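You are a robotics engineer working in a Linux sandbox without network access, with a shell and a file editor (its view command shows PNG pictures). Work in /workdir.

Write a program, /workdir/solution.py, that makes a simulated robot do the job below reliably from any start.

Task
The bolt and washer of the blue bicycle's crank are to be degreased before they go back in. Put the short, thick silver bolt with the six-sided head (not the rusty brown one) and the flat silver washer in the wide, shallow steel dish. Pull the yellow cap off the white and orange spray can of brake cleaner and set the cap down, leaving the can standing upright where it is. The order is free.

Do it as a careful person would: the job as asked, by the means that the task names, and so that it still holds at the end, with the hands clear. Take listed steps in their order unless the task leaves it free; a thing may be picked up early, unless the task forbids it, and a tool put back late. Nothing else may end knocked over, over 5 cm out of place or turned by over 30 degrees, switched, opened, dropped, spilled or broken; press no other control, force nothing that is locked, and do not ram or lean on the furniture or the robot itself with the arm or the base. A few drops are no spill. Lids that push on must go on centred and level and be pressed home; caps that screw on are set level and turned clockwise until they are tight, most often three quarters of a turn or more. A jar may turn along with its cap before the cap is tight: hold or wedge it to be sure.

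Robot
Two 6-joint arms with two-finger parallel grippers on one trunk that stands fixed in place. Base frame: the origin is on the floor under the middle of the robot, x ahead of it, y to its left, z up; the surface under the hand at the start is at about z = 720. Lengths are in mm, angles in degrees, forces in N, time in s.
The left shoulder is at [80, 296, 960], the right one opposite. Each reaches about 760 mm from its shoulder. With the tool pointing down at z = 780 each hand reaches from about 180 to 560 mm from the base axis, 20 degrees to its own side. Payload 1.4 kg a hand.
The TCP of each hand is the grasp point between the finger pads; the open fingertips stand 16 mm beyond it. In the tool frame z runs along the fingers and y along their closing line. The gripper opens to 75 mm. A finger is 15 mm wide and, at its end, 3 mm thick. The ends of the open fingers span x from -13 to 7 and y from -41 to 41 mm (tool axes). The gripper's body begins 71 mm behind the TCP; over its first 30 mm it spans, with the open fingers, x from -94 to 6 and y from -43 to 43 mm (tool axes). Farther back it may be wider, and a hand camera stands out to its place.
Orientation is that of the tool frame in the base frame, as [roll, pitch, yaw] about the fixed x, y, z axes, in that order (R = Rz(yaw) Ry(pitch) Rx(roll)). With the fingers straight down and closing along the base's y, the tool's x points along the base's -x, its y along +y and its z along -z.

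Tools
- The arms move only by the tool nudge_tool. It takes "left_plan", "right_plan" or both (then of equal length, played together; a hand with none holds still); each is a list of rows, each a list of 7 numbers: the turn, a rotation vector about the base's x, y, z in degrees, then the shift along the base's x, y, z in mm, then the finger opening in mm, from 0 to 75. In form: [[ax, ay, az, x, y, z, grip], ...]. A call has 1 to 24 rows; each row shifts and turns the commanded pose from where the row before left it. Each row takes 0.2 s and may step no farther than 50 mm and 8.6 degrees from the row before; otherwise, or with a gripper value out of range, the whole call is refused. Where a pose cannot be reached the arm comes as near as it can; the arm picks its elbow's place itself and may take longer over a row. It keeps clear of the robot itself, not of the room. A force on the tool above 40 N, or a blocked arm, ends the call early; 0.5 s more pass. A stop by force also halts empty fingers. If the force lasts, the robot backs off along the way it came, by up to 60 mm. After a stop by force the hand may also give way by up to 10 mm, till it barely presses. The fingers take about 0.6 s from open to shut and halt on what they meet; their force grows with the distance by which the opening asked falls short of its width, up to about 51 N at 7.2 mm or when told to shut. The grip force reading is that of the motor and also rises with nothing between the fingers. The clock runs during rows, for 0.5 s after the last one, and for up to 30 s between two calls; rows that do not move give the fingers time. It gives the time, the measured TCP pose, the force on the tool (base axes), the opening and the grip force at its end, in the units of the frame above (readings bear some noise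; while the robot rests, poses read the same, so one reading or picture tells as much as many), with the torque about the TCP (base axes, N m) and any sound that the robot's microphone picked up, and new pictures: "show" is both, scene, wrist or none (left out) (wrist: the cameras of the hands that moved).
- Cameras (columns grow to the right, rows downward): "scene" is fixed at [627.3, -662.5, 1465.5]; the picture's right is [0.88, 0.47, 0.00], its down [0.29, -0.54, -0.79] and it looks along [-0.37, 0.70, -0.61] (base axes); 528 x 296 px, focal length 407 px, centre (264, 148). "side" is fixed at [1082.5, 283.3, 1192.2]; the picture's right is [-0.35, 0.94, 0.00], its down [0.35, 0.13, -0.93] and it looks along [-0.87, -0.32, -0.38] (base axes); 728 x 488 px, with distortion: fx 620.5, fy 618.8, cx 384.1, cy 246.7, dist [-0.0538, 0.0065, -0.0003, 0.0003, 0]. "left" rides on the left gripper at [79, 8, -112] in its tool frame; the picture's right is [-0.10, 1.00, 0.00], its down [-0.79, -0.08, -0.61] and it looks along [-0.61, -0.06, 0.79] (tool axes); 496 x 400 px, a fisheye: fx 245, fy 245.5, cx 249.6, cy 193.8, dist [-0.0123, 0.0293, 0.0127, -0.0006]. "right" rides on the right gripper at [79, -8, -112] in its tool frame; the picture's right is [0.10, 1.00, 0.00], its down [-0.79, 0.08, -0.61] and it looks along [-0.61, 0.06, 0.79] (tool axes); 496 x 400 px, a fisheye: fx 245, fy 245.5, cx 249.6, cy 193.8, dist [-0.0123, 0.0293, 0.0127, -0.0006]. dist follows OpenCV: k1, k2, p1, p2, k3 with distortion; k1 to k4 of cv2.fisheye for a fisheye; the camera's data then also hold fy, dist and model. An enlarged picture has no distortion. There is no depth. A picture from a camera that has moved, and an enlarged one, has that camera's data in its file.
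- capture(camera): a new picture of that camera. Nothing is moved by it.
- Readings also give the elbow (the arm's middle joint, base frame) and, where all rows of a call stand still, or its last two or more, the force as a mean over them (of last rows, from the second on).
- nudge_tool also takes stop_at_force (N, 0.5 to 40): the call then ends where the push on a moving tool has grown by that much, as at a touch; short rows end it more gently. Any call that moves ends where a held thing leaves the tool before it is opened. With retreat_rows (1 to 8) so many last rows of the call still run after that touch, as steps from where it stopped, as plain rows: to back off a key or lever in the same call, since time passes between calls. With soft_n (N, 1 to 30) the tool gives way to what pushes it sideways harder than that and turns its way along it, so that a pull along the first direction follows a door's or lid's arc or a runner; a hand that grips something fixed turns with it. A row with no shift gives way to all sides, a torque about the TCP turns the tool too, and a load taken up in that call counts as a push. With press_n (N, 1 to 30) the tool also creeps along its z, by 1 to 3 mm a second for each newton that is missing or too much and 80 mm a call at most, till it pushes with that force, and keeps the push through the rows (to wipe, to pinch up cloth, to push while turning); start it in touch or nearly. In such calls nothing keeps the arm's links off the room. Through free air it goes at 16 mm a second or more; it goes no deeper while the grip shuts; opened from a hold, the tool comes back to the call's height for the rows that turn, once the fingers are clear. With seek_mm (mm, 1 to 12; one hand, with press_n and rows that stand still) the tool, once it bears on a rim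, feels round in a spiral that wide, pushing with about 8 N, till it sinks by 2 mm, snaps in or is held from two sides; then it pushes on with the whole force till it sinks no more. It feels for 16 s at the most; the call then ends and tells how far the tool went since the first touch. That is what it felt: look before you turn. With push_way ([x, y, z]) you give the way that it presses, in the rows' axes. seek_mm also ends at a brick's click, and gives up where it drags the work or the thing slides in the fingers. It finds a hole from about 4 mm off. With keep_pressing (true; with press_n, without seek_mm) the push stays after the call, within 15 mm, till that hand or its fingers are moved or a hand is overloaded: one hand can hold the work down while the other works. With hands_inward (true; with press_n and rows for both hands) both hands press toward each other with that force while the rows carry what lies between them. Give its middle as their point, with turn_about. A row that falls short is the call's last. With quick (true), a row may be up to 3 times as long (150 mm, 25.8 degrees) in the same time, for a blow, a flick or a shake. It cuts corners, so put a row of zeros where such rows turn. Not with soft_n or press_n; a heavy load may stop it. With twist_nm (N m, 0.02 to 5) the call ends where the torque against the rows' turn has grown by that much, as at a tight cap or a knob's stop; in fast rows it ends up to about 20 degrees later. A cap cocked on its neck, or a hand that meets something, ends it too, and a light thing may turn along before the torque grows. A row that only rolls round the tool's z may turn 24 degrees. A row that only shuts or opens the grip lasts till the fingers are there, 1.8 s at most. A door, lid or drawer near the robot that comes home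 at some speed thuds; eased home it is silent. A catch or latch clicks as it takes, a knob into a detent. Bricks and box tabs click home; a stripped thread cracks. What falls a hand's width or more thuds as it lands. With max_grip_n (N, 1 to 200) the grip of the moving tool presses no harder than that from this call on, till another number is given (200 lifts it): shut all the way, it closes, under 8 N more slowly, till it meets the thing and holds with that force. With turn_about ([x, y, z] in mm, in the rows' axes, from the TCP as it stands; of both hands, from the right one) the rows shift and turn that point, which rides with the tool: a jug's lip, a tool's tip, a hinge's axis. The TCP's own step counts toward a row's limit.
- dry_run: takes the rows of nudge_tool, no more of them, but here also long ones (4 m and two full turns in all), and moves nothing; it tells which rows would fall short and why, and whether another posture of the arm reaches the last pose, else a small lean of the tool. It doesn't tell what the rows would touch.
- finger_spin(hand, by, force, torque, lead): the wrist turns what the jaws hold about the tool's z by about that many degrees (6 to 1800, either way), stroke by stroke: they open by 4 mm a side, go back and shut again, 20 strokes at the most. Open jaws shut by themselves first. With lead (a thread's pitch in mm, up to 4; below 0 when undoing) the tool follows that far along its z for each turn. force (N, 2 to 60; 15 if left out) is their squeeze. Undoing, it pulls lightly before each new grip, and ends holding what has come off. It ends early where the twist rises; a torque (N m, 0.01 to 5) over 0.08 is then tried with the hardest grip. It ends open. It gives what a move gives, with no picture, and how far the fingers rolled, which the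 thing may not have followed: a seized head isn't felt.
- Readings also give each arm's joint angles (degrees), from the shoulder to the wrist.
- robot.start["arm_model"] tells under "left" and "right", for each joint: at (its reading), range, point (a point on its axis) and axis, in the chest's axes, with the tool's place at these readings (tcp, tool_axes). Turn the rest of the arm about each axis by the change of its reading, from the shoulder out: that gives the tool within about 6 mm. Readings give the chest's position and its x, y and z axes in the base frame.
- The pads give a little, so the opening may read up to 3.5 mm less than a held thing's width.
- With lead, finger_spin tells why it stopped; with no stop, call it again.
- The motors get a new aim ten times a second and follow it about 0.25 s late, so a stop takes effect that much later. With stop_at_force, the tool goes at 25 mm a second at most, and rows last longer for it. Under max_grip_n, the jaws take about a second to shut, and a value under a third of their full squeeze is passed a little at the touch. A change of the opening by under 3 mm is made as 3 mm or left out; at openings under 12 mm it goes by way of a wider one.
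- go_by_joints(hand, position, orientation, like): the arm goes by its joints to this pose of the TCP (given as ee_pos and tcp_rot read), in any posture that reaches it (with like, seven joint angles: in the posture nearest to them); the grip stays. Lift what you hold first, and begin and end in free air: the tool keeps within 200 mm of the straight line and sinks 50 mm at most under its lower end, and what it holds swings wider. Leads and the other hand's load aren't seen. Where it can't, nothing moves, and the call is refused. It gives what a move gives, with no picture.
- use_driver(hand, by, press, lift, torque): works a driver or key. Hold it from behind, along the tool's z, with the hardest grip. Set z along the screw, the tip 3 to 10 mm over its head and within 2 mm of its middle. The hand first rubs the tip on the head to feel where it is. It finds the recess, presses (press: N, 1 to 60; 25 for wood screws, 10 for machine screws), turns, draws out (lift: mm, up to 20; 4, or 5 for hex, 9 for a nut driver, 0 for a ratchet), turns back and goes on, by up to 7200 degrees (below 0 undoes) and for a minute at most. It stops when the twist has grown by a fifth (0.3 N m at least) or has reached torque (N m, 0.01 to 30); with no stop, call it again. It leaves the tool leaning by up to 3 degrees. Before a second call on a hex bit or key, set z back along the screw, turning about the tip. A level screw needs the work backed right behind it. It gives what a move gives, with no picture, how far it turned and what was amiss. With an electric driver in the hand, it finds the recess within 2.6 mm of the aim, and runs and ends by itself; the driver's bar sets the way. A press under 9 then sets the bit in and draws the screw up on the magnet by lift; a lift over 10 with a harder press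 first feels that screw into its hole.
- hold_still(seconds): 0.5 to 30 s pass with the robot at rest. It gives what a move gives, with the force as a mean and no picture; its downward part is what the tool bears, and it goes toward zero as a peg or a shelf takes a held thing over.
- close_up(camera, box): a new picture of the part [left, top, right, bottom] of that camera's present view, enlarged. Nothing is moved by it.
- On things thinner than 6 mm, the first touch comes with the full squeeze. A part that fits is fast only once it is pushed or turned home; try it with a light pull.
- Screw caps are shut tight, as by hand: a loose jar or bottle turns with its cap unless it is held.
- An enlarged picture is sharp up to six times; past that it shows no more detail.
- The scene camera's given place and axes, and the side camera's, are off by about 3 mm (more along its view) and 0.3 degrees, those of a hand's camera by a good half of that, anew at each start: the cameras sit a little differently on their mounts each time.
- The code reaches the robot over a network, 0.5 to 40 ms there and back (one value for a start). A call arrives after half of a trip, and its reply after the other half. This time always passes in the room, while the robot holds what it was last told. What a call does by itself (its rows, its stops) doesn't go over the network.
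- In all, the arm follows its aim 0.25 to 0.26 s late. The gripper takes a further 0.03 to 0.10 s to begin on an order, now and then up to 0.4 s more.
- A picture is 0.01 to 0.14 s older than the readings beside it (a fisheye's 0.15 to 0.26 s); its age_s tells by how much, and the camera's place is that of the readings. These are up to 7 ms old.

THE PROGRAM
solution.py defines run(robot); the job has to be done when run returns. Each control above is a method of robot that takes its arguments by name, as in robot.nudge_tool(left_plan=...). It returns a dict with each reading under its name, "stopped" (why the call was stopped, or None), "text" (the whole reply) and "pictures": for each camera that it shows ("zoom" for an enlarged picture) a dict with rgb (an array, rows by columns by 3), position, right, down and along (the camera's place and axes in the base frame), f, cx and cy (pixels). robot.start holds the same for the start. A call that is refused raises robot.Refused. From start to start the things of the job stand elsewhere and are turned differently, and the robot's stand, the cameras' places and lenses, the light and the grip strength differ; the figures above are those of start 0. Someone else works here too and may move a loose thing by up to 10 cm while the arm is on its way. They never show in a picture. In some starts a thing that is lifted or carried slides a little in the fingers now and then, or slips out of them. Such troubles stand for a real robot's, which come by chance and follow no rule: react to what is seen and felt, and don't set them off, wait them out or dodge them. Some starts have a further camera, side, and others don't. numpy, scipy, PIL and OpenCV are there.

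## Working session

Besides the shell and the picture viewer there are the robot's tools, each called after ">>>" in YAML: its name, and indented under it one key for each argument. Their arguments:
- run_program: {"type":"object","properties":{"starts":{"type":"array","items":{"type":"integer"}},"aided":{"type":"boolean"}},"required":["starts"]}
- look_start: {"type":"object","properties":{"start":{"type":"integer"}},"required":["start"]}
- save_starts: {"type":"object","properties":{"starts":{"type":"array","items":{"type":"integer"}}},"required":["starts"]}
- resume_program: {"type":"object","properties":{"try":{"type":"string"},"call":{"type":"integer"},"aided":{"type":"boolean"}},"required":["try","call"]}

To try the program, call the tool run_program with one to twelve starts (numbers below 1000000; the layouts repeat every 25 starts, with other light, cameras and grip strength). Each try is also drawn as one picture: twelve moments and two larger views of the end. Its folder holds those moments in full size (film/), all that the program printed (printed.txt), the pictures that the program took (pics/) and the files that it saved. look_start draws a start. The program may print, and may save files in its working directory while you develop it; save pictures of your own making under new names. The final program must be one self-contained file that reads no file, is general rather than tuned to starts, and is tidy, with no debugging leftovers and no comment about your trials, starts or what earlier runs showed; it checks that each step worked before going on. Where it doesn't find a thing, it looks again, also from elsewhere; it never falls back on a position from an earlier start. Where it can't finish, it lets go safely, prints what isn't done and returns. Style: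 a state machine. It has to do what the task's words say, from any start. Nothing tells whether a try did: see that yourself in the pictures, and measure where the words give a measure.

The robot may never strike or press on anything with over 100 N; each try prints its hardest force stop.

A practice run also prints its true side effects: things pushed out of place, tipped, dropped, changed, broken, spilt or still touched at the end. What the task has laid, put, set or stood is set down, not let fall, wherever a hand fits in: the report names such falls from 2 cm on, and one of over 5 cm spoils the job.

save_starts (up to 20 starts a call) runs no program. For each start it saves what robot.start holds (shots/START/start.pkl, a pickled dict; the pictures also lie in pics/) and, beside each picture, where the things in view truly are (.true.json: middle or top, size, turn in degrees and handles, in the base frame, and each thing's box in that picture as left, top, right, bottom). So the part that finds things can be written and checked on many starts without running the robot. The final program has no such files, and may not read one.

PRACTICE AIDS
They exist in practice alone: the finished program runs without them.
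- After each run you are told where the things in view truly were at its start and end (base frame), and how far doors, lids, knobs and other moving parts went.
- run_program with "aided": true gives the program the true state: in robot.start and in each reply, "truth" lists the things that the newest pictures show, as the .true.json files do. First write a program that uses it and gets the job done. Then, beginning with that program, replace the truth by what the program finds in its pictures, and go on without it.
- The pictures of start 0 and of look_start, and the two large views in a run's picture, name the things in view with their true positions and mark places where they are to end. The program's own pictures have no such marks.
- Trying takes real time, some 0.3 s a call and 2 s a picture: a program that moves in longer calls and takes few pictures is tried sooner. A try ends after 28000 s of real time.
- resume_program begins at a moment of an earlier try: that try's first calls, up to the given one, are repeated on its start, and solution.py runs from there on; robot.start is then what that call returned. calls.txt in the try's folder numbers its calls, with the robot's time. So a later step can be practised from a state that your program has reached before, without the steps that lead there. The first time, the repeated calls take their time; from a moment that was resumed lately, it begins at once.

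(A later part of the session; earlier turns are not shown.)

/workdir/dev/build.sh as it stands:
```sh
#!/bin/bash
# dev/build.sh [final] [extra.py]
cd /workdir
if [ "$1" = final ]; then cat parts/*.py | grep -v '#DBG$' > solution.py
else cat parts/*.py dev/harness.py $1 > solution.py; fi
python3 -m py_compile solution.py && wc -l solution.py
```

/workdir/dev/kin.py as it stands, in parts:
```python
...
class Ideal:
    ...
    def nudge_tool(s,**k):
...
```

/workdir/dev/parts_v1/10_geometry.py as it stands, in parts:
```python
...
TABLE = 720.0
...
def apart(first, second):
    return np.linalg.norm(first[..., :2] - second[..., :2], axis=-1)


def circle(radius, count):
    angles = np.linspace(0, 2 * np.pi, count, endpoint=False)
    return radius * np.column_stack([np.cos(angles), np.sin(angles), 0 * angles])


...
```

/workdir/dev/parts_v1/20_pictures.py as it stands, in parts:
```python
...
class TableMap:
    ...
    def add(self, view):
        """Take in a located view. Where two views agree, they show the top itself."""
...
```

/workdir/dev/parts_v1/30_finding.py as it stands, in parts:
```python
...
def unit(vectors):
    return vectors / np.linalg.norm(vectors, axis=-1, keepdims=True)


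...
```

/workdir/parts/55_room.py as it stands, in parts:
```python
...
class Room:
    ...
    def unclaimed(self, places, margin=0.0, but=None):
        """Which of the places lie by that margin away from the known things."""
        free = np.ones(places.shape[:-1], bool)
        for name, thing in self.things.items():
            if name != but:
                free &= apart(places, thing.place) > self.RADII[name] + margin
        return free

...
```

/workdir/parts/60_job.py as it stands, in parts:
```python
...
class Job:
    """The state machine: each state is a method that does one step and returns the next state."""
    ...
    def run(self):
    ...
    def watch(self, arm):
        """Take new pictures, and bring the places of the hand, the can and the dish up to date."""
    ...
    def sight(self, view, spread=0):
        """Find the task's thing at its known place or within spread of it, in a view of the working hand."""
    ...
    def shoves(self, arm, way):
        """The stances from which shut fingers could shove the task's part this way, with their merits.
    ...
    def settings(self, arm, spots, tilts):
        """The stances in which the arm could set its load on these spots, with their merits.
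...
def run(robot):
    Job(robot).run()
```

```bash
cd /workdir; cat > dev/e13.py <<'E'
class Faulty(Job):
    def destination(self):
        if self.faults.get(self.task)!="place": return Job.destination(self)
        arm=self.arm; c=self.things[self.centre].place
        for r in ((60,64,70,76) if self.centre=="can" else (92,96,102)):
            spots=np.r_[c[:2],TABLE]+circle(r,24); spots=spots[self.room.unclaimed(spots,25,but=self.centre)&(spots[:,0]<590)&(spots[:,0]>250)]
            st,m=self.settings(arm,spots,[t for t in (0,12,24,36,44,48,51) if abs(t-self.tilt)<36])
            ok=np.isfinite(m)
            if ok.sum()>2: return st[self.rng.choice(np.nonzero(ok)[0])]
        self.faults.pop(self.task); return Job.destination(self)
    def check_part(self):
        global SHOVE
        if self.faults.get(self.task)!="place": return Job.check_part(self)
        f=self.sight(self.watch(self.arm),55); c=self.things[self.centre].place; r=apart(f.place,c)
        self.way=unit(np.r_[(c-f.place)[:2],0])
        SHOVE=r-(45 if self.centre=="can" else 78)-(12 if self.task=="bolt" else 0)
        opts=[(m.max(),a,s[m.argmax()]) for a in self.rig.arms for s,m in [self.shoves(a,self.way)]]
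        m,arm,stance=max(opts,key=lambda o:o[0])
        print("INJECTED",self.task,"near",self.centre,"r %.0f"%r,"inward",m>0)
        if np.isinf(m): SHOVE=50.; self.faults.pop(self.task); return self.choose
        self.arm,self.stance,self.opening=arm,stance,0.; self.faults[self.task]="in"
        return self.approach
    def shove(self):
        global SHOVE
        inward=self.faults.pop(self.task,None)
        f=self.things[self.task]; print("shove" if not inward else "inward",self.task,f,"r %.0f"%apart(f.place,self.things[self.centre].place),self.way[:2],self.stance[3:].round())
        try: return Job.shove(self)
        finally: SHOVE=50.
    def plan_pick(self):
        global SHOVE
        if self.faults.get(self.task)=="in": SHOVE=50.; self.faults.pop(self.task)
        return Job.plan_pick(self)
    def pinch(self):
        f=self.things[self.task]; r=apart(f.place,self.things[self.centre].place)
        if self.task not in self.faults: print("pinch",self.task,f,"r %.0f"%r,self.stance[3:].round())
        return Job.pinch(self)
def MAIN(robot):
    J=Faulty(robot); J.rng=np.random.default_rng(int(abs(robot.start["left_ee_pos"][0])*10))
    J.faults={"bolt":"place","washer":"place"}; J.centre=CENTRE; J.done.add("cap")
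    J.run()
E
(echo 'CENTRE="can"'; cat dev/e13.py) > /tmp/x.py; dev/build.sh /tmp/x.py
```

```text
1973 solution.py
```

>>> run_program:
  starts: [2,3,6,8,9,14]

```text
start 2: the program ran to its end; ended at 503 s after 491 calls; force stops 0; side effects: none; picture: runs/051_start2/film.png
truly, at the start (base frame, mm): crank bolt middle [359.0, -163.0, 732.0], turned -7.0 degrees; parts dish middle [378.0, 261.0, 741.0], turned -8.0 degrees; 22 mm washer middle [415.0, 37.0, 721.0], turned 6.0 degrees; brake cleaner can middle [416.0, -100.0, 801.0], turned 93.0 degrees; lid middle [416.0, -100.0, 873.0], turned 93.0 degrees; screwdriver middle [658.0, 160.0, 728.0], turned -152.0 degrees; pliers handle middle [627.0, -214.0, 725.0], turned to 0.0 degrees (shut 0.0, open 28.0); pliers handle middle [618.0, -270.0, 726.0], turned to 0.0 degrees (shut 0.0, open 28.0); black pliers middle [625.0, -225.0, 725.0], turned 10.0 degrees; 13 mm spanner middle [591.0, -340.0, 723.0], turned -177.0 degrees; red pliers middle [623.0, -292.0, 726.0], turned 2.0 degrees
truly, at the end (base frame, mm): crank bolt middle [384.0, 275.0, 746.0], turned 21.0 degrees; parts dish middle [378.0, 261.0, 741.0], turned -8.0 degrees; 22 mm washer middle [359.0, 263.0, 735.0], turned -32.0 degrees; brake cleaner can middle [416.0, -100.0, 801.0], turned 93.0 degrees; open tin middle [280.0, -540.0, 757.0], turned -90.0 degrees; lid middle [416.0, -100.0, 873.0], turned 93.0 degrees; pedal middle [363.0, -691.0, 730.0], turned -10.0 degrees; 13 mm spanner middle [591.0, -340.0, 723.0], turned -177.0 degrees; pedal platform middle [360.0, -704.0, 730.0], turned to 0.0 degrees (shut 0.0, open 360.0); red pliers middle [623.0, -292.0, 726.0], turned 2.0 degrees; grease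 brush middle [338.0, 748.0, 726.0], turned -6.0 degrees; pliers handle middle [618.0, -270.0, 726.0], turned to 0.0 degrees (shut 0.0, open 28.0)
truly, parts that move: pliers handle turns from 0 (shut) to 28 (open) degrees: 0 at the start, 0 to 0 on the way, 0 at the end; pliers handle turns from 0 (shut) to 28 (open) degrees: 0 at the start, 0 to 0 on the way, 0 at the end; pedal platform turns from 0 (shut) to 360 (open) degrees: 0 at the start, 0 to 0 on the way, 0 at the end; pliers handle turns from 0 (shut) to 28 (open) degrees: 0 at the start, 0 to 0 on the way, 0 at the end
pinch: the fingers missed the washer
INJECTED bolt near can r 57 inward True
inward bolt <[357.4 -97.1 735.5] fit 0.39> r 58 [ 1.   -0.05] [-83.   0.  36.]
pinch bolt <[359.6 -96.  735.5] fit 0.47> r 54 [-5. 48.  0.]
peak MB 432 calls 491, robot time 503, real 1156, cpu 332

start 3: the program ran to its end; ended at 931 s after 933 calls; force stops 0; side effects: none; picture: runs/051_start3/film.png
truly, at the start (base frame, mm): crank bolt middle [489.0, -175.0, 732.0], turned 123.0 degrees; parts dish middle [436.0, 224.0, 741.0], turned 122.0 degrees; 22 mm washer middle [288.0, 2.0, 721.0], turned 147.0 degrees; brake cleaner can middle [486.0, 63.0, 801.0], turned 3.0 degrees; lid middle [486.0, 63.0, 873.0], turned 3.0 degrees; open tin middle [280.0, -540.0, 757.0], turned -90.0 degrees; pedal middle [363.0, -691.0, 730.0], turned -10.0 degrees; pedal platform middle [360.0, -704.0, 730.0], turned to 0.0 degrees (shut 0.0, open 360.0); 13 mm spanner middle [591.0, -340.0, 723.0], turned -177.0 degrees; screwdriver middle [658.0, 160.0, 728.0], turned -152.0 degrees
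truly, at the end (base frame, mm): crank bolt middle [445.0, 55.0, 728.0], turned 32.0 degrees; parts dish middle [436.0, 224.0, 741.0], turned 122.0 degrees; 22 mm washer middle [411.0, 222.0, 735.0], turned 167.0 degrees; brake cleaner can middle [488.0, 65.0, 801.0], turned 4.0 degrees; open tin middle [280.0, -540.0, 757.0], turned -90.0 degrees; pedal middle [363.0, -691.0, 730.0], turned -10.0 degrees; 13 mm spanner middle [591.0, -340.0, 723.0], turned -177.0 degrees; lid middle [488.0, 65.0, 873.0], turned 4.0 degrees; pedal platform middle [360.0, -704.0, 730.0], turned to 0.0 degrees (shut 0.0, open 360.0); red pliers middle [623.0, -292.0, 726.0], turned 2.0 degrees; grease brush middle [338.0, 748.0, 726.0], turned -6.0 degrees; pliers handle middle [618.0, -270.0, 726.0], turned to 0.0 degrees (shut 0.0, open 28.0)
truly, parts that move: pedal platform turns from 0 (shut) to 360 (open) degrees: 0 at the start, 0 to 0 on the way, 0 at the end; pliers handle turns from 0 (shut) to 28 (open) degrees: 0 at the start, 0 to 0 on the way, 0 at the end; pliers handle turns from 0 (shut) to 28 (open) degrees: 0 at the start, 0 to 0 on the way, 0 at the end; pliers handle turns from 0 (shut) to 28 (open) degrees: 0 at the start, 0 to 0 on the way, 0 at the end
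INJECTED bolt near can r 66 inward True
inward bolt <[446.1  10.4 729.1][-0.46 -0.8   0.37] fit 0.54> r 65 [0.61 0.79] [-37.  15.  36.]
shove bolt <[443.3  42.5 729.1][-0.8  -0.46  0.37] fit 0.72> r 50 [-0. -1.] [ 72.  30. -36.]
approach: the bolt is not where it was
shove bolt <[451.9  30.9 729.1][-0.38 -0.85  0.37] fit 0.62> r 49 [-0.87  0.5 ] [-5. 30. 36.]
shove bolt <[442.2  35.3 729.1][-0.8  -0.46  0.37] fit 0.49> r 53 [-0.87  0.5 ] [131.  15. -36.]
shove bolt <[440.5  46.8 729.1][-0.92  0.1   0.37] fit 0.62> r 49 [-0.5   0.87] [-63.  30.  36.]
approach: the bolt is not where it was
Not done: the bolt is not set down in the dish
peak MB 683 calls 933, robot time 931, real 2333, cpu 833

start 6: the program ran to its end; ended at 654 s after 647 calls; force stops 0; side effects: none; picture: runs/051_start6/film.png
truly, at the start (base frame, mm): crank bolt middle [393.0, -171.0, 732.0], turned 53.0 degrees; parts dish middle [535.0, 141.0, 741.0], turned 65.0 degrees; 22 mm washer middle [371.0, 121.0, 721.0], turned 101.0 degrees; brake cleaner can middle [477.0, -28.0, 801.0], turned -98.0 degrees; lid middle [477.0, -28.0, 873.0], turned -98.0 degrees
truly, at the end (base frame, mm): crank bolt middle [566.0, 72.0, 742.0], turned -14.0 degrees; parts dish middle [573.0, 93.0, 741.0], turned 66.0 degrees; 22 mm washer middle [596.0, 90.0, 735.0], turned 155.0 degrees; brake cleaner can middle [477.0, -28.0, 801.0], turned -98.0 degrees; open tin middle [380.0, -540.0, 757.0], turned -90.0 degrees; pedal middle [463.0, -691.0, 730.0], turned -10.0 degrees; lid middle [477.0, -28.0, 873.0], turned -98.0 degrees; pedal platform middle [460.0, -704.0, 730.0], turned to 0.0 degrees (shut 0.0, open 360.0)
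truly, parts that move: pliers handle turns from 0 (shut) to 28 (open) degrees: 0 at the start, 0 to 0 on the way, 0 at the end; pliers handle turns from 0 (shut) to 28 (open) degrees: 0 at the start, 0 to 0 on the way, 0 at the end; pedal platform turns from 0 (shut) to 360 (open) degrees: 0 at the start, 0 to 0 on the way, 0 at the end; pliers handle turns from 0 (shut) to 28 (open) degrees: 0 at the start, 0 to 0 on the way, 0 at the end
INJECTED washer near can r 50 inward True
inward washer <[433.9  -4.6 721. ] fit 0.89> r 51 [ 0.87 -0.49] [ 38.  30. -36.]
shove washer <[433.6  -6.4 721. ] fit 0.97> r 53 [-0.87  0.5 ] [-99.  30.  36.]
pinch washer <[390.4  19.6 721. ] fit 0.93> r 104 [-40.  36.   0.]
INJECTED bolt near can r 65 inward True
inward bolt <[411.  -27.8 729.1][-0.91 -0.19  0.37] fit 0.62> r 67 [ 1.   -0.03] [ 83.   0. -36.]
pinch bolt <[410.9 -27.6 729.1][-0.91 -0.19  0.37] fit 0.68> r 67 [17. 48.  0.]
peak MB 502 calls 647, robot time 654, real 1425, cpu 376

start 8: the program ran to its end; ended at 712 s after 766 calls; force stops 0; side effects: none; picture: runs/051_start8/film.png
truly, at the start (base frame, mm): crank bolt middle [581.0, -46.0, 732.0], turned 147.0 degrees; parts dish middle [529.0, 179.0, 741.0], turned 96.0 degrees; 22 mm washer middle [404.0, 141.0, 721.0], turned -25.0 degrees; brake cleaner can middle [451.0, -9.0, 801.0], turned 36.0 degrees; open tin middle [380.0, -490.0, 757.0], turned -90.0 degrees; lid middle [451.0, -9.0, 873.0], turned 36.0 degrees; pedal middle [463.0, -641.0, 730.0], turned -10.0 degrees; pedal platform middle [460.0, -654.0, 730.0], turned to 0.0 degrees (shut 0.0, open 360.0)
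truly, at the end (base frame, mm): crank bolt middle [547.0, 180.0, 746.0], turned 165.0 degrees; parts dish middle [529.0, 179.0, 741.0], turned 96.0 degrees; 22 mm washer middle [514.0, 178.0, 735.0], turned 137.0 degrees; brake cleaner can middle [451.0, -9.0, 801.0], turned 36.0 degrees; open tin middle [380.0, -490.0, 757.0], turned -90.0 degrees; pedal middle [463.0, -641.0, 730.0], turned -10.0 degrees; pedal platform middle [460.0, -654.0, 730.0], turned to 0.0 degrees (shut 0.0, open 360.0); lid middle [451.0, -9.0, 873.0], turned 36.0 degrees
truly, parts that move: pedal platform turns from 0 (shut) to 360 (open) degrees: 0 at the start, 0 to 0 on the way, 0 at the end; pliers handle turns from 0 (shut) to 28 (open) degrees: 0 at the start, 0 to 0 on the way, 0 at the end; pliers handle turns from 0 (shut) to 28 (open) degrees: 0 at the start, 0 to 0 on the way, 0 at the end; pliers handle turns from 0 (shut) to 28 (open) degrees: 0 at the start, 0 to 0 on the way, 0 at the end
pinch: the fingers missed the washer
INJECTED washer near can r 61 inward True
inward washer <[399.4 -44.6 721. ] fit 0.93> r 63 [0.88 0.48] [-45.  15.  36.]
shove washer <[409.6 -38.8 721. ] fit 0.97> r 50 [-1.  0.] [112.  15. -36.]
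pinch washer <[361.6 -40.4 721. ] fit 0.97> r 95 [-108.    0.    0.]
INJECTED bolt near can r 55 inward True
inward bolt <[404.6  16.5 735.5] fit 0.64> r 57 [ 0.85 -0.53] [ 42.  15. -36.]
pinch bolt <[407.9  14.7 735.5] fit 0.53> r 53 [-29.  48.   0.]
peak MB 570 calls 766, robot time 712, real 1530, cpu 393

start 9: the program ran to its end; ended at 1037 s after 1024 calls; force stops 0; side effects: none; picture: runs/051_start9/film.png
truly, at the start (base frame, mm): crank bolt middle [362.0, -147.0, 732.0], turned -168.0 degrees; parts dish middle [405.0, 339.0, 741.0], turned -62.0 degrees; 22 mm washer middle [241.0, 158.0, 721.0], turned -88.0 degrees; brake cleaner can middle [419.0, -14.0, 801.0], turned -137.0 degrees; lid middle [419.0, -14.0, 873.0], turned -137.0 degrees; screwdriver middle [658.0, 211.0, 728.0], turned -152.0 degrees
truly, at the end (base frame, mm): crank bolt middle [422.0, 337.0, 746.0], turned 93.0 degrees; parts dish middle [405.0, 339.0, 741.0], turned -62.0 degrees; 22 mm washer middle [386.0, 340.0, 735.0], turned 7.0 degrees; brake cleaner can middle [419.0, -14.0, 801.0], turned -137.0 degrees; open tin middle [280.0, -490.0, 757.0], turned -90.0 degrees; pedal middle [363.0, -641.0, 730.0], turned -10.0 degrees; pedal platform middle [360.0, -654.0, 730.0], turned to 0.0 degrees (shut 0.0, open 360.0); 13 mm spanner middle [591.0, -290.0, 723.0], turned -177.0 degrees; lid middle [419.0, -14.0, 873.0], turned -137.0 degrees; red pliers middle [623.0, -242.0, 726.0], turned 2.0 degrees
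truly, parts that move: pliers handle turns from 0 (shut) to 28 (open) degrees: 0 at the start, 0 to 0 on the way, 0 at the end; pedal platform turns from 0 (shut) to 360 (open) degrees: 0 at the start, 0 to 0 on the way, 0 at the end; pliers handle turns from 0 (shut) to 28 (open) degrees: 0 at the start, 0 to 0 on the way, 0 at the end; pliers handle turns from 0 (shut) to 28 (open) degrees: 0 at the start, 0 to 0 on the way, 0 at the end; twist shifter turns from 0 (shut) to 100 (open) degrees: 0 at the start, 0 to 0 on the way, 0 at the end; bell lever turns from 0 (shut) to 35 (open) degrees: -0 at the start, -0 to -0 on the way, -0 at the end
INJECTED washer near can r 69 inward True
inward washer <[352.1 -29.7 721. ] fit 0.94> r 69 [0.96 0.28] [-49.  30.  36.]
shove washer <[371.2 -24.4 721. ] fit 0.96> r 49 [-0.87 -0.5 ] [-76.   0.  36.]
pinch washer <[334.4 -43.6 721. ] fit 0.96> r 90 [-111.    0.    0.]
approach: the bolt is not where it was
INJECTED bolt near can r 53 inward True
inward bolt <[419.2  42.  728.5][ 0. -0. -1.] fit 0.47> r 54 [-0.02 -1.  ] [ -6.   0. -36.]
shove bolt <[419.   41.4 728.5][ 0. -0. -1.] fit 0.61> r 53 [-0.87  0.5 ] [-36.  30. -36.]
shove bolt <[405.8  40.3 728.5][ 0.  0. -1.] fit 0.48> r 52 [0.87 0.5 ] [ 44.  15. -36.]
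pinch bolt <[406.2  41.  728.5][ 0.  0. -1.] fit 0.50> r 52 [ 75.   0. -10.]
pinch bolt <[316.9  38.8 728.5][ 0.  0. -1.] fit 0.61> r 112 [-45.  28.   0.]
peak MB 695 calls 1024, robot time 1037, real 2184, cpu 657

start 14: the program ran to its end; ended at 939 s after 945 calls; force stops 0; side effects: none; picture: runs/051_start14/film.png
truly, at the start (base frame, mm): crank bolt middle [406.0, -145.0, 732.0], turned 89.0 degrees; parts dish middle [333.0, 293.0, 741.0], turned -57.0 degrees; 22 mm washer middle [298.0, 117.0, 721.0], turned 121.0 degrees; brake cleaner can middle [487.0, -12.0, 801.0], turned 77.0 degrees; open tin middle [280.0, -490.0, 757.0], turned -90.0 degrees; lid middle [487.0, -12.0, 873.0], turned 77.0 degrees; pedal middle [363.0, -641.0, 730.0], turned -10.0 degrees; pedal platform middle [360.0, -654.0, 730.0], turned to 0.0 degrees (shut 0.0, open 360.0); screwdriver middle [658.0, 210.0, 728.0], turned -152.0 degrees; 13 mm spanner middle [591.0, -290.0, 723.0], turned -177.0 degrees
truly, at the end (base frame, mm): crank bolt middle [444.0, 8.0, 731.0], turned 2.0 degrees; parts dish middle [333.0, 293.0, 741.0], turned -57.0 degrees; 22 mm washer middle [312.0, 291.0, 735.0], turned 178.0 degrees; brake cleaner can middle [488.0, -12.0, 801.0], turned 77.0 degrees; open tin middle [280.0, -490.0, 757.0], turned -90.0 degrees; pedal middle [363.0, -641.0, 730.0], turned -10.0 degrees; pedal platform middle [360.0, -654.0, 730.0], turned to 0.0 degrees (shut 0.0, open 360.0); 13 mm spanner middle [591.0, -290.0, 723.0], turned -177.0 degrees; red pliers middle [623.0, -242.0, 726.0], turned 2.0 degrees
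truly, parts that move: pedal platform turns from 0 (shut) to 360 (open) degrees: 0 at the start, 0 to 0 on the way, 0 at the end; pliers handle turns from 0 (shut) to 28 (open) degrees: 0 at the start, 0 to 0 on the way, 0 at the end; pliers handle turns from 0 (shut) to 28 (open) degrees: 0 at the start, 0 to 0 on the way, 0 at the end; pliers handle turns from 0 (shut) to 28 (open) degrees: 0 at the start, 0 to 0 on the way, 0 at the end
INJECTED bolt near can r 67 inward True
inward bolt <[422.    2.8 729.1][-0.8   0.46  0.37] fit 0.57> r 67 [ 0.98 -0.18] [-99.   0.  36.]
shove bolt <[440.2   0.8 729.1][-0.91  0.19  0.37] fit 0.52> r 50 [0. 1.] [ 83.  30. -36.]
shove bolt <[441.2   5.  729.1][-0.92  0.1   0.37] fit 0.64> r 51 [-0.5  -0.87] [ 38.  30. -36.]
shove bolt <[442.   -9.1 729.1][-0.69 -0.62  0.37] fit 0.50> r 47 [0. 1.] [-69.  30.  36.]
shove bolt <[454.5  14.4 729.1][-0.85 -0.38  0.37] fit 0.55> r 42 [0.5  0.87] [-111.   30.   36.]
shove bolt <[476.8  31.7 729.1][-0.92  0.1   0.37] fit 0.73> r 44 [-1.  0.] [ -3.  30. -36.]
shove bolt <[465.8  26.2 729.5][-0.94 -0.31 -0.16] fit 0.47> r 43 [-0.87 -0.5 ] [ 26.   0. -36.]
Not done: the bolt is not set down in the dish
peak MB 661 calls 945, robot time 939, real 2297, cpu 804
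```

```bash
cd /workdir; for r in 2 8; do echo == $r; awk '/STATE plan_pick/{c++} c>=1' runs/051_start$r/trace.txt | awk '/TROUBLE/{print; exit} {print}' | grep -v "track\|route" | cut -c1-170 | tail -42; done; grep -E "track (elsewhere )?dish|STATE" runs/051_start6/trace.txt | awk '{k=$5 $6; if ($3=="STATE" || substr($5,1,4)!=p) print; if ($3!="STATE") p=substr($5,1,4)}' | cut -c1-120 | head -70
```

```text
== 2
[95 83] locate left True [415.97  35.79 776.06] [ 0.09 -1.22  0.18] [ 0.07  0.03 -0.02]
[97 83] sight washer <[413.2  36.8 721. ] fit 0.97> [ 0.  -0.4  0. ] 1
[97 83] STATE descend
[97 83] creep left [ -3.08   1.24 -24.89] [ 0.29  0.41 -0.19]
[98 84]    nudge left 3 [414.8  33.6 771.1] F [-0.5  1.   1.3] w 38.00 g 0.00 
[98 84] creep left [ -1.62   0.55 -16.72] [ 0.29  0.41 -0.19]
[99 86]    nudge left 3 [414.4  34.1 765.2] F [0.1 0.1 2.2] w 38.00 g 0.00 
[99 86] creep left [ -1.24  -0.   -10.85] [ 0.29  0.41 -0.19]
[100 87]    nudge left 2 [414.1  33.6 761. ] F [-0.8 -0.1  1.6] w 38.00 g 0.10 
[100 87] creep left [-0.97  0.45 -6.66] [ 0.29  0.41 -0.09]
[101 88]    nudge left 2 [414.2  33.3 759.5] F [1.1 0.3 2. ] w 38.00 g 0.00 
[101 88] creep left [-1.09  0.73 -5.17] [ 0.29  0.41 -0.09]
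[102 88]    nudge left 2 [412.1  34.6 756.2] F [0.4 0.1 1.6] w 38.00 g 0.00 
[102 88] creep left [ 1.01 -0.6  -1.89] [ 0.23  0.33 -0.1 ]
[103 89]    nudge left 2 [411.8  34.  754.6] F [-0.1  0.8  2. ] w 38.00 g 0.00 
[103 89] creep left [ 1.29 -0.02 -0.29] [0.23 0.33 0.  ]
[104 89] locate left True [412.05  37.33 751.59] [0.46 0.28 0.13] [0.01 0.03 0.06]
[106 89] sight washer <[413.2  37.2 721. ] fit 0.97> [0.  0.4 0. ] 1
[106 89] creep left [  0.84   0.1  -14.42] [ 0.23  0.3  -0.05]
[107 91]    nudge left 2 [411.6  34.2 749.6] F [-0.9  0.9  1.3] w 38.00 g 0.10 
[107 91] creep left [ 1.   -0.14 -9.46] [ 0.11  0.14 -0.05]
[108 92]    nudge left 2 [412.7  33.2 745.6] F [-0.4  1.5  1.6] w 38.00 g 0.00 
[108 92] creep left [-0.13  0.82 -5.46] [ 0.29  0.38 -0.05]
[109 93]    nudge left 2 [412.6  33.3 744.3] F [ 0.5 -0.5  2.2] w 38.00 g 0.00 
[109 93] creep left [-0.04  0.71 -4.17] [ 0.23  0.3  -0.05]
[110 94]    nudge left 2 [412.6  34.  742.2] F [-0.3 -0.1  1.5] w 38.00 g 0.10 
[110 94] creep left [-0.04 -0.01 -2.09] [ 0.23  0.3  -0.05]
[111 95]    nudge left 2 [412.   34.3 738.9] F [-0.9  0.6  2. ] w 38.00 g 0.00 
[111 95] creep left [ 0.54 -0.34  1.2 ] [ 0.23  0.3  -0.05]
[112 96]    nudge left 2 [412.   34.3 738.7] F [-2.4  2.1  3.8] w 38.00 g 0.50 
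[112 96] creep left [ 0.54 -0.34  1.4 ] [ 0.23  0.3  -0.05]
[113 97]    nudge left 2 [411.9  34.3 738.5] F [-2.6  3.2  4.5] w 38.00 g 0.00 
[113 97] creep left [ 0.63 -0.34  1.6 ] [ 0.23  0.3  -0.05]
[114 98]    nudge left 2 [411.9  34.4 738.4] F [-3.3  2.9  6.6] w 38.00 g 0.10 
[114 98] creep left [ 0.64 -0.44  1.7 ] [ 0.23  0.3  -0.05]
[115 98]    nudge left 2 [412.1  34.8 738.8] F [ 0.9 -1.4  4. ] w 38.00 g 0.20 
[115 98] landed [-0.44  0.83 -1.29  0.15  0.37 -0.01]
[116 98] locate left True [411.69  36.92 735.85] [-0.75 -1.34 -0.03] [ 0.01 -0.02 -0.17]
[116 98] STATE pinch
[116 98] down [-1.2  -0.51 -1.33 -0.01  0.38  0.01]
[117 100]    nudge left 3 [414.4  34.5 741.7] F [-0.3 -0.1  2.8] w 0.00 g 42.10 
[117 100] TROUBLE the fingers missed the washer
== 8
[94 80] sight washer <[405.2 137.2 721. ] fit 0.92> [ 0.  -1.6  0. ] 1
[95 83]    nudge left 5 [407.4 141.8 770.6] F [-0.6  0.7  2.6] w 38.10 g 0.10 
[96 83] locate left True [407.08 135.24 772.57] [-0.19  0.02 -0.2 ] [-0.04  0.09 -0.08]
[98 83] sight washer <[405.2 137.2 721. ] fit 0.87> [0. 0. 0.] 1
[98 83] STATE descend
[98 83] creep left [ -2.87   1.87 -21.32] [0.46 0.55 0.23]
[99 84]    nudge left 3 [405.4 142.9 763.8] F [-0.3 -0.1  2.5] w 38.10 g 0.00 
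[99 84] creep left [ -0.92   0.71 -14.52] [0.46 0.46 0.23]
[100 85]    nudge left 2 [404.4 143.3 758.5] F [0.  0.3 1.6] w 38.10 g 0.10 
[100 85] creep left [ 0.05  0.27 -9.22] [0.46 0.45 0.23]
[101 86]    nudge left 2 [404.2 143.  756. ] F [0.2 1.1 1.6] w 38.10 g 0.00 
[101 86] creep left [ 0.23  0.56 -6.69] [0.37 0.35 0.19]
[102 87]    nudge left 2 [404.6 143.4 754.5] F [ 0.6 -0.8  1.8] w 38.10 g 0.10 
[102 87] creep left [-0.18  0.13 -5.25] [0.46 0.55 0.23]
[103 88]    nudge left 2 [404.1 143.8 750.8] F [0.1 0.5 1.6] w 38.10 g 0.00 
[103 88] creep left [ 0.29 -0.31 -1.55] [0.46 0.46 0.23]
[104 89]    nudge left 2 [404.5 143.6 749.4] F [-0.3  1.1  2.3] w 38.10 g 0.10 
[104 89] creep left [-0.13 -0.13 -0.15] [0.46 0.46 0.23]
[105 89] locate left True [404.03 136.45 751.32] [-0.3  -0.8  -0.09] [-0.02 -0.13 -0.03]
[107 89] sight washer <[405.2 137.2 721. ] fit 0.85> [0. 0. 0.] 1
[107 89] creep left [  0.18   0.67 -14.06] [0.47 0.59 0.26]
[108 91]    nudge left 2 [404.2 143.5 744.1] F [0.1 0.6 2.3] w 38.10 g 0.00 
[108 91] creep left [ 0.43  0.72 -8.77] [0.48 0.59 0.26]
[109 92]    nudge left 2 [404.6 143.8 741.6] F [-0.2 -0.5  1.8] w 38.10 g 0.10 
[109 92] creep left [ 0.    0.39 -6.28] [0.47 0.59 0.26]
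[110 92]    nudge left 2 [404.7 144.2 738.9] F [-0.7 -0.3  1.6] w 38.10 g 0.10 
[110 92] creep left [-0.13 -0.05 -3.59] [0.48 0.59 0.16]
[111 94]    nudge left 2 [404.8 144.1 736.2] F [0.2 0.1 1.5] w 38.10 g 0.10 
[111 94] creep left [-0.26  0.03 -0.89] [0.48 0.59 0.16]
[112 94]    nudge left 2 [404.7 144.3 735.2] F [-0.8 -0.5  3. ] w 38.10 g 0.10 
[112 94] creep left [-0.17 -0.18  0.1 ] [0.47 0.59 0.16]
[113 95]    nudge left 2 [404.7 144.3 735.1] F [-0.9 -0.3  3.6] w 38.10 g 0.00 
[113 95] creep left [-0.17 -0.18  0.2 ] [0.47 0.59 0.16]
[114 96]    nudge left 2 [404.5 143.9 735.1] F [-0.9  0.2  6.5] w 38.10 g 0.40 
[114 96] creep left [0.04 0.23 0.21] [0.48 0.59 0.16]
[115 97]    nudge left 2 [404.5 144.1 735.2] F [ 2.1 -0.9  2. ] w 38.10 g 0.00 
[115 97] landed [-0.04 -0.02 -0.11 -0.16  0.55 -0.52]
[116 97] locate left True [404.1  136.39 737.06] [-0.07 -0.7  -0.09] [ 0.04  0.01 -0.1 ]
[116 97] STATE pinch
[116 97] down [-0.11 -0.73 -0.2  -0.27  0.54 -0.48]
[117 99]    nudge left 3 [403.7 145.6 735.2] F [ 0.6 -0.4  3.1] w 0.00 g 45.20 
[117 99] TROUBLE the fingers missed the washer
[0 0] STATE calibrate
[38 26] STATE survey
[89 44] STATE choose
[89 44] STATE plan_pick
[89 44] STATE approach
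[94 81] track dish <[539. 139. 762.] fit 0.68> 1.83
[102 86] STATE descend
[119 100] STATE pinch
[121 104] STATE carry
[129 108] STATE set_down
[143 125] STATE check_part
[147 125] STATE approach
[165 146] track dish <[550. 127. 762.] fit 0.15> 1.00
[165 146] track elsewhere dish <[575.  92. 762.] fit 0.84>
[167 146] track dish <[575.  92. 762.] fit 0.84> 1.00
[168 146] STATE shove
[184 163] STATE recover
[199 178] STATE survey
[250 200] STATE choose
[250 200] STATE plan_pick
[250 200] STATE plan_shove
[250 200] STATE approach
[263 230] STATE shove
[286 254] STATE recover
[301 268] STATE survey
[355 291] STATE choose
[355 291] STATE plan_pick
[355 291] STATE approach
[368 314] STATE descend
[385 328] STATE pinch
[387 332] STATE carry
[398 340] STATE set_down
[414 358] STATE check_part
[418 358] STATE choose
[418 358] STATE plan_pick
[418 358] STATE approach
[436 376] STATE descend
[450 392] STATE pinch
[452 396] STATE carry
[463 404] STATE set_down
[478 422] STATE check_part
[482 422] STATE approach
[500 470] STATE shove
[516 487] STATE recover
[531 501] STATE survey
[583 523] STATE choose
[583 523] STATE plan_pick
[583 523] STATE approach
[596 569] STATE descend
[609 585] STATE pinch
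[611 589] STATE carry
[622 598] STATE set_down
[636 615] STATE check_part
[640 615] STATE choose
[640 615] STATE finish
```

```bash
cd /workdir; grep -l "missed the washer" runs/0*/printed.txt; for r in runs/051_* runs/04[2-6]_*; do echo -n "$r "; awk '/STATE plan_pick/{c++} c==1 && /option/{gsub(/[][]/,""); if($5+0>b){b=$5+0; s=$4" hd "$9" tilt "$10}} /landed/{l=$0} /STATE pinch/{print s, l; getline; getline; print "      ", $0; exit}' $r/trace.txt | tr '\n' ' ' | sed -E 's/nudge.*F/F/; s/ +/ /g'; echo; done
```

```text
runs/022_start19/printed.txt
runs/022_start5/printed.txt
runs/025_start19/printed.txt
runs/025_start30/printed.txt
runs/051_start2/printed.txt
runs/051_start8/printed.txt
runs/051_start14 left hd -36.6 tilt 4. [112 96] landed [-1.48 1.52 -0.43 -0.02 -1.16 0.32] [114 98] F [-0.2 -0.4 3.6] w 18.00 g 57.20 
runs/051_start2 left hd -36.62 tilt 16. [115 98] landed [-0.44 0.83 -1.29 0.15 0.37 -0.01] [117 100] F [-0.3 -0.1 2.8] w 0.00 g 42.10 
runs/051_start3 left hd -52.72 tilt 4. [115 99] landed [-1.28 0.39 -0.93 -0.11 -0.89 0.03] [117 101] F [-1.9 2.1 3.2] w 18.10 g 51.00 
runs/051_start6 left hd -29.68 tilt 16. [118 100] landed [-1.42 1.21 -0.74 0.19 -0.77 0.25] [120 102] F [ 0.7 -0.4 3. ] w 18.10 g 51.40 
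runs/051_start8 left hd 4.97 tilt 20. [115 97] landed [-0.04 -0.02 -0.11 -0.16 0.55 -0.52] [117 99] F [ 0.6 -0.4 3.1] w 0.00 g 45.20 
runs/051_start9 left hd -77.34 tilt 0. [112 100] landed [-0.8 0.39 -0.91 -0.27 -0.41 -0.53] [114 102] F [-1.5 0.7 2.9] w 18.10 g 55.10 
runs/042_start124 left hd -51.87 tilt 20. [111 76] landed [ 0.77 -0.93 -1.95 0.05 -0.03 0.19] [113 78] F [ 0.4 -0.6 2.5] w 17.80 g 56.70 
runs/043_start110 left hd -31.23 tilt 10. [116 97] landed [-0.34 -0.25 -0.44 0.14 -0.13 0.16] [118 99] F [-2.2 0.8 2.9] w 17.90 g 54.90 
runs/043_start113 left hd -31.53 tilt 10. [111 100] landed [-2.25 0.27 -1.05 -0.01 -0.58 0.12] [113 101] F [0.5 1. 3.2] w 17.90 g 55.50 
runs/043_start131 left hd -29.2 tilt 10. [111 96] landed [-1.21 0.8 -0.59 0.17 -0.59 0.31] [113 98] F [-1. 1.3 2.2] w 17.90 g 51.00 
runs/043_start132 left hd -40.34 tilt 10. [109 98] landed [ 1.01 0.28 -0.55 0.26 -0.19 0.04] [111 100] F [-1.8 0.6 3.2] w 17.90 g 52.10 
runs/043_start141 left hd -89.81 tilt 5. [122 104] landed [-0.15 -0.37 -0.61 -0.05 0.14 -0.22] [124 106] F [-0.8 0.8 2.7] w 20.40 g 56.30 
runs/043_start144 left hd -25.44 tilt 30. [116 103] landed [-0.1 0.48 -1.3 0.4 0.4 0.14] [118 104] F [-1.4 1.4 3.1] w 18.00 g 59.30 
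runs/044_start115 left hd -50.55 tilt 10. [118 104] landed [-1.52 1.03 -1.14 0.23 -1.45 -0.06] [120 106] F [-0.8 1.7 3.2] w 17.80 g 51.90 
runs/044_start117 left hd -45.28 tilt 10. [113 98] landed [-0.36 0.48 -1.5 0.05 0.28 0.11] [115 100] F [ 0.7 -1.1 2.6] w 17.90 g 52.40 
runs/044_start118 left hd -34.66 tilt 10. [109 97] landed [-1.33 -0.19 -1.05 -0.08 0.46 0.05] [111 99] F [ 1. -0.8 3.9] w 17.90 g 54.00 
runs/044_start120 left hd -64.29 tilt 10. [122 103] landed [ 0.18 0.7 -1.02 -0.05 -0.13 0.33] [124 105] F [ 0.6 -0.2 2.4] w 17.90 g 50.90 
runs/044_start122 left hd -35.81 tilt 10. [120 101] landed [ 0.19 0.2 -0.89 0.16 0.42 0.17] [122 102] F [ 2.3 -1.3 3. ] w 17.90 g 58.00 
runs/045_start125 left hd -47.08 tilt 10. [115 100] landed [-0.92 0.79 -1.3 0.34 -1.24 0.19] [117 102] F [-0.6 1.5 3.9] w 18.10 g 50.90 
runs/045_start126 left hd -34.45 tilt 5. [117 100] landed [ 1.86 -0.32 -1.21 0.06 0.22 0.02] [119 102] F [-0.6 -0.4 3. ] w 17.90 g 58.10 
runs/045_start127 left hd -36.97 tilt 10. [137 117] landed [-0.82 0.78 -1.41 0.03 -0.97 -0.33] [139 119] F [ 0.8 -1.7 3.4] w 17.90 g 53.90 
runs/045_start128 left hd -52.08 tilt 10. [111 99] landed [ 2.18 -0.09 -0.45 0.18 0.76 0.33] [113 101] F [ 1.7 -2.1 1.7] w 17.80 g 51.00 
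runs/045_start129 left hd -42.29 tilt 10. [114 99] landed [-0.78 1.91 -0.28 0.2 -0.55 0.41] [116 101] F [-1.1 -0.2 3.9] w 17.90 g 59.10 
runs/045_start130 left hd -16.92 tilt 35. [110 97] landed [ 0.06 -0.05 -0.63 -0.04 -0.07 -0.23] [112 99] F [-0.7 0.2 3.7] w 18.00 g 52.80 
runs/045_start133 left hd 15.6 tilt 15. [115 99] landed [ 0.05 0.03 -1.28 -0.12 -0.09 -0.3 ] [117 101] F [ 1. -1. 2.4] w 17.90 g 58.60 
runs/046_start134 left hd -77.02 tilt 0. [116 97] landed [-1.17 1.13 -0.5 -0.06 -0.93 -0.66] [118 99] F [ 0.4 -0.9 2.8] w 18.10 g 54.50 
runs/046_start136 left hd -17.95 tilt 10. [118 100] landed [ 0.32 0.06 -0.73 0.08 -0.23 -0.04] [120 102] F [-1.9 1.3 3.6] w 20.70 g 51.50 
runs/046_start137 left hd -39.15 tilt 10. [115 101] landed [-0.6 0.6 -1.42 0.21 -0.52 0.03] [117 103] F [ 1.2 -0.8 3.3] w 18.00 g 51.30 
runs/046_start139 left hd -37.34 tilt 5. [110 95] landed [ 0.32 0.88 -1.32 0.27 0.49 0.17] [112 97] F [ 0.7 -1.1 3.1] w 20.60 g 56.40 
runs/046_start146 left hd -65.95 tilt 10. [133 112] landed [-0.89 0.6 -0.79 -0.03 0.25 0.18] [135 114] F [-0.7 -0.3 3.5] w 18.00 g 50.00 
runs/046_start148 left hd -21.77 tilt 10. [120 100] landed [-0.17 0.88 -1. 0.2 0.17 0.03] [122 101] F [0.2 0.4 3.5] w 17.60 g 50.40 
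runs/046_start155 left hd -16.73 tilt 35. [115 96] landed [-0.41 0.9 -0.41 0.11 -0.23 -0. ] [117 98] F [-2.9 1.4 2.3] w 17.70 g 52.90 
runs/046_start160 left hd -30.79 tilt 10. [115 99] landed [ 2.25 -0.3 -1.39 0.23 0.92 -0.01] [117 101] F [ 2.2 -1.2 1.9] w 18.00 g 54.30 
```

```bash
cd /workdir; for r in 2 8 6; do ls runs/051_start$r/pics | awk -F_ '$1>=112 && $1<=135' | grep -E "left.png"| tr '\n' ' '; echo;  grep -E "seek washer|sight washer" runs/051_start$r/trace.txt | cut -c1-100 | head -9; done; python3 - <<'E'
from PIL import Image
import glob
out=Image.new('RGB',(1800,1200))
for j,r in enumerate((2,8,6)):
    fs=[f for f in sorted(glob.glob(f'/workdir/runs/051_start{r}/pics/*_left.png')) if 120<=int(f.split('/')[-1][:3])<=140][:2]
    for i,f in enumerate(fs):
        print(f); im=Image.open(f).convert('RGB').crop((175,60,325,210)).resize((600,600),Image.BICUBIC); out.paste(im,(600*j,600*i))
out.save('/tmp/v.png')
E
```

```text
123_left.png 132_left.png 135_left.png 
[84 40] seek washer <[413.6  37.2 721. ] fit 0.89> 17 True
[93 80] sight washer <[413.2  37.2 721. ] fit 0.98> [-0.4  0.   0. ] 1
[97 83] sight washer <[413.2  36.8 721. ] fit 0.97> [ 0.  -0.4  0. ] 1
[106 89] sight washer <[413.2  37.2 721. ] fit 0.97> [0.  0.4 0. ] 1
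[187 136] seek washer <[386.4  22.4 721. ] fit 0.98> 17 True
[195 155] sight washer <[387.6  22.8 721. ] fit 0.98> [1.2 0.4 0. ] 1
[199 157] sight washer <[386.8  22.4 721. ] fit 0.98> [-0.8 -0.4  0. ] 1
[208 164] sight washer <[386.   22.8 721. ] fit 0.97> [-0.8  0.4  0. ] 1
[250 203] sight washer <[356.4 260.8 734. ] fit 0.96> [0.8  0.   0.28] 3
123_left.png 131_left.png 134_left.png 
[85 41] seek washer <[405.2 138.8 721. ] fit 0.82> 17 True
[94 80] sight washer <[405.2 137.2 721. ] fit 0.92> [ 0.  -1.6  0. ] 1
[98 83] sight washer <[405.2 137.2 721. ] fit 0.87> [0. 0. 0.] 1
[107 89] sight washer <[405.2 137.2 721. ] fit 0.85> [0. 0. 0.] 1
[194 134] seek washer <[420.6 139.  721. ] fit 0.92> 17 True
[202 154] sight washer <[419.4 139.4 721. ] fit 0.93> [-1.2  0.4  0. ] 1
[206 156] sight washer <[419.4 139.4 721. ] fit 0.89> [0. 0. 0.] 1
[214 162] sight washer <[420.2 139.4 721. ] fit 0.93> [0.8 0.  0. ] 1
[251 197] sight washer <[399.  -43.4 721. ] fit 0.93> [ 1.6   1.6  -1.11] 2
114_left.png 126_left.png 130_left.png 133_left.png 
[89 44] seek washer <[374.4 120.8 721. ] fit 0.86> 17 True
[98 83] sight washer <[374.4 120.8 721. ] fit 0.95> [0. 0. 0.] 1
[102 86] sight washer <[374.4 120.8 721. ] fit 0.92> [0. 0. 0.] 1
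[110 91] sight washer <[374.4 120.8 721. ] fit 0.92> [0. 0. 0.] 1
[147 125] sight washer <[434.7  -5.  721. ] fit 0.90> [ 4.   -1.2  -3.66] 2
[162 143] sight washer <[433.9  -3.8 721. ] fit 0.93> [-0.8  1.2  0. ] 1
[168 146] sight washer <[433.9  -4.6 721. ] fit 0.89> [ 0.  -0.8  0. ] 1
[250 200] seek washer <[433.6  -4.  721. ] fit 0.89> 17 True
[259 228] sight washer <[433.6  -6.4 721. ] fit 0.97> [ 0.  -2.4  0. ] 1
/workdir/runs/051_start2/pics/123_left.png
/workdir/runs/051_start2/pics/132_left.png
/workdir/runs/051_start8/pics/123_left.png
/workdir/runs/051_start8/pics/131_left.png
/workdir/runs/051_start6/pics/126_left.png
/workdir/runs/051_start6/pics/130_left.png
```

View /tmp/v.png

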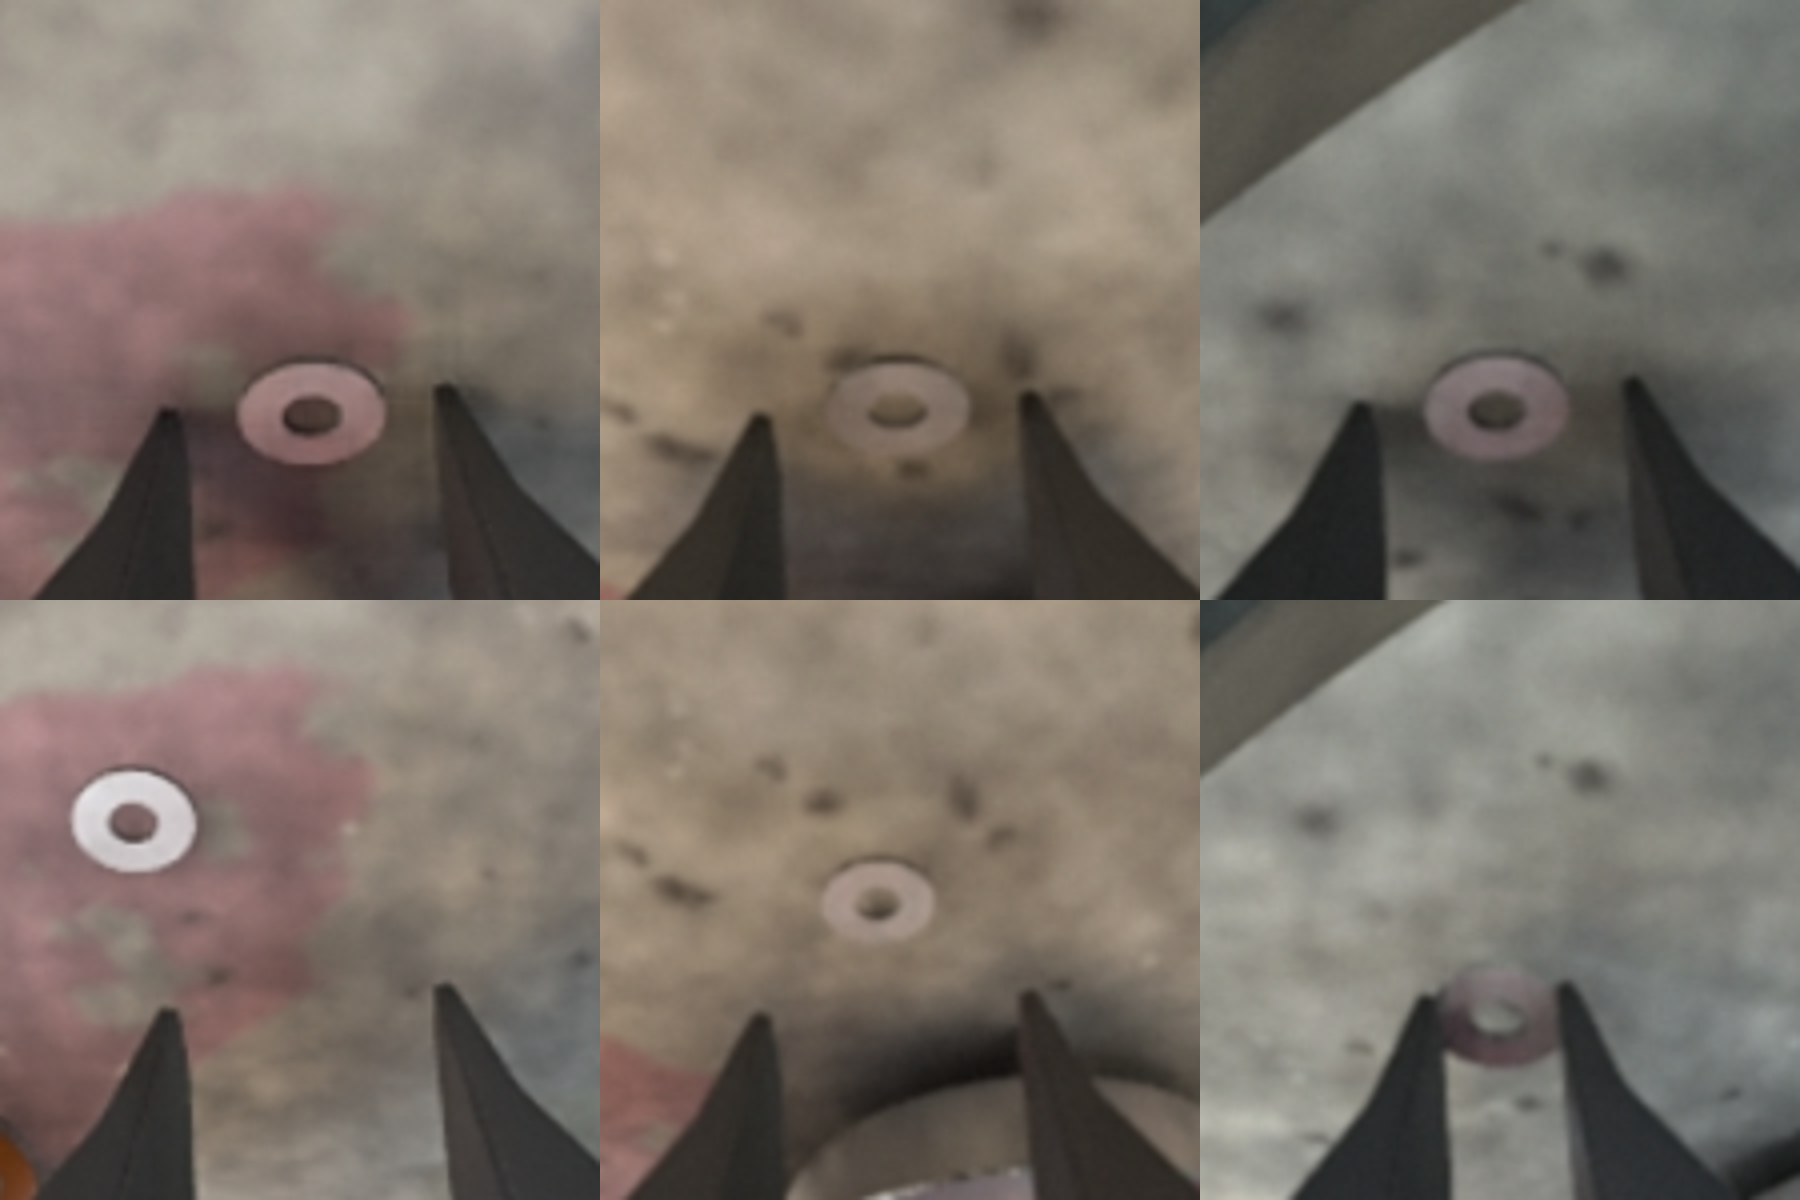

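```bash
cd /workdir; cat > solution.py <<'E'
def run(robot):
    for g in (26, 21, 0):
        s = robot.nudge_tool(left_plan=[[0, 0, 0, 0, 0, 0, g]] * 3)
        print(g, s["left_ee_pos"], s["left_gripper_width"], s["left_grasp_force"])
    s = robot.nudge_tool(left_plan=[[0, 0, 0, 0, 0, 8, 0]] * 4)
    print("up", s["left_ee_pos"], s["left_gripper_width"], s["left_grasp_force"])
    robot.close_up(camera="left", box=[175, 60, 325, 210])
E
```

```text
(no output)
```

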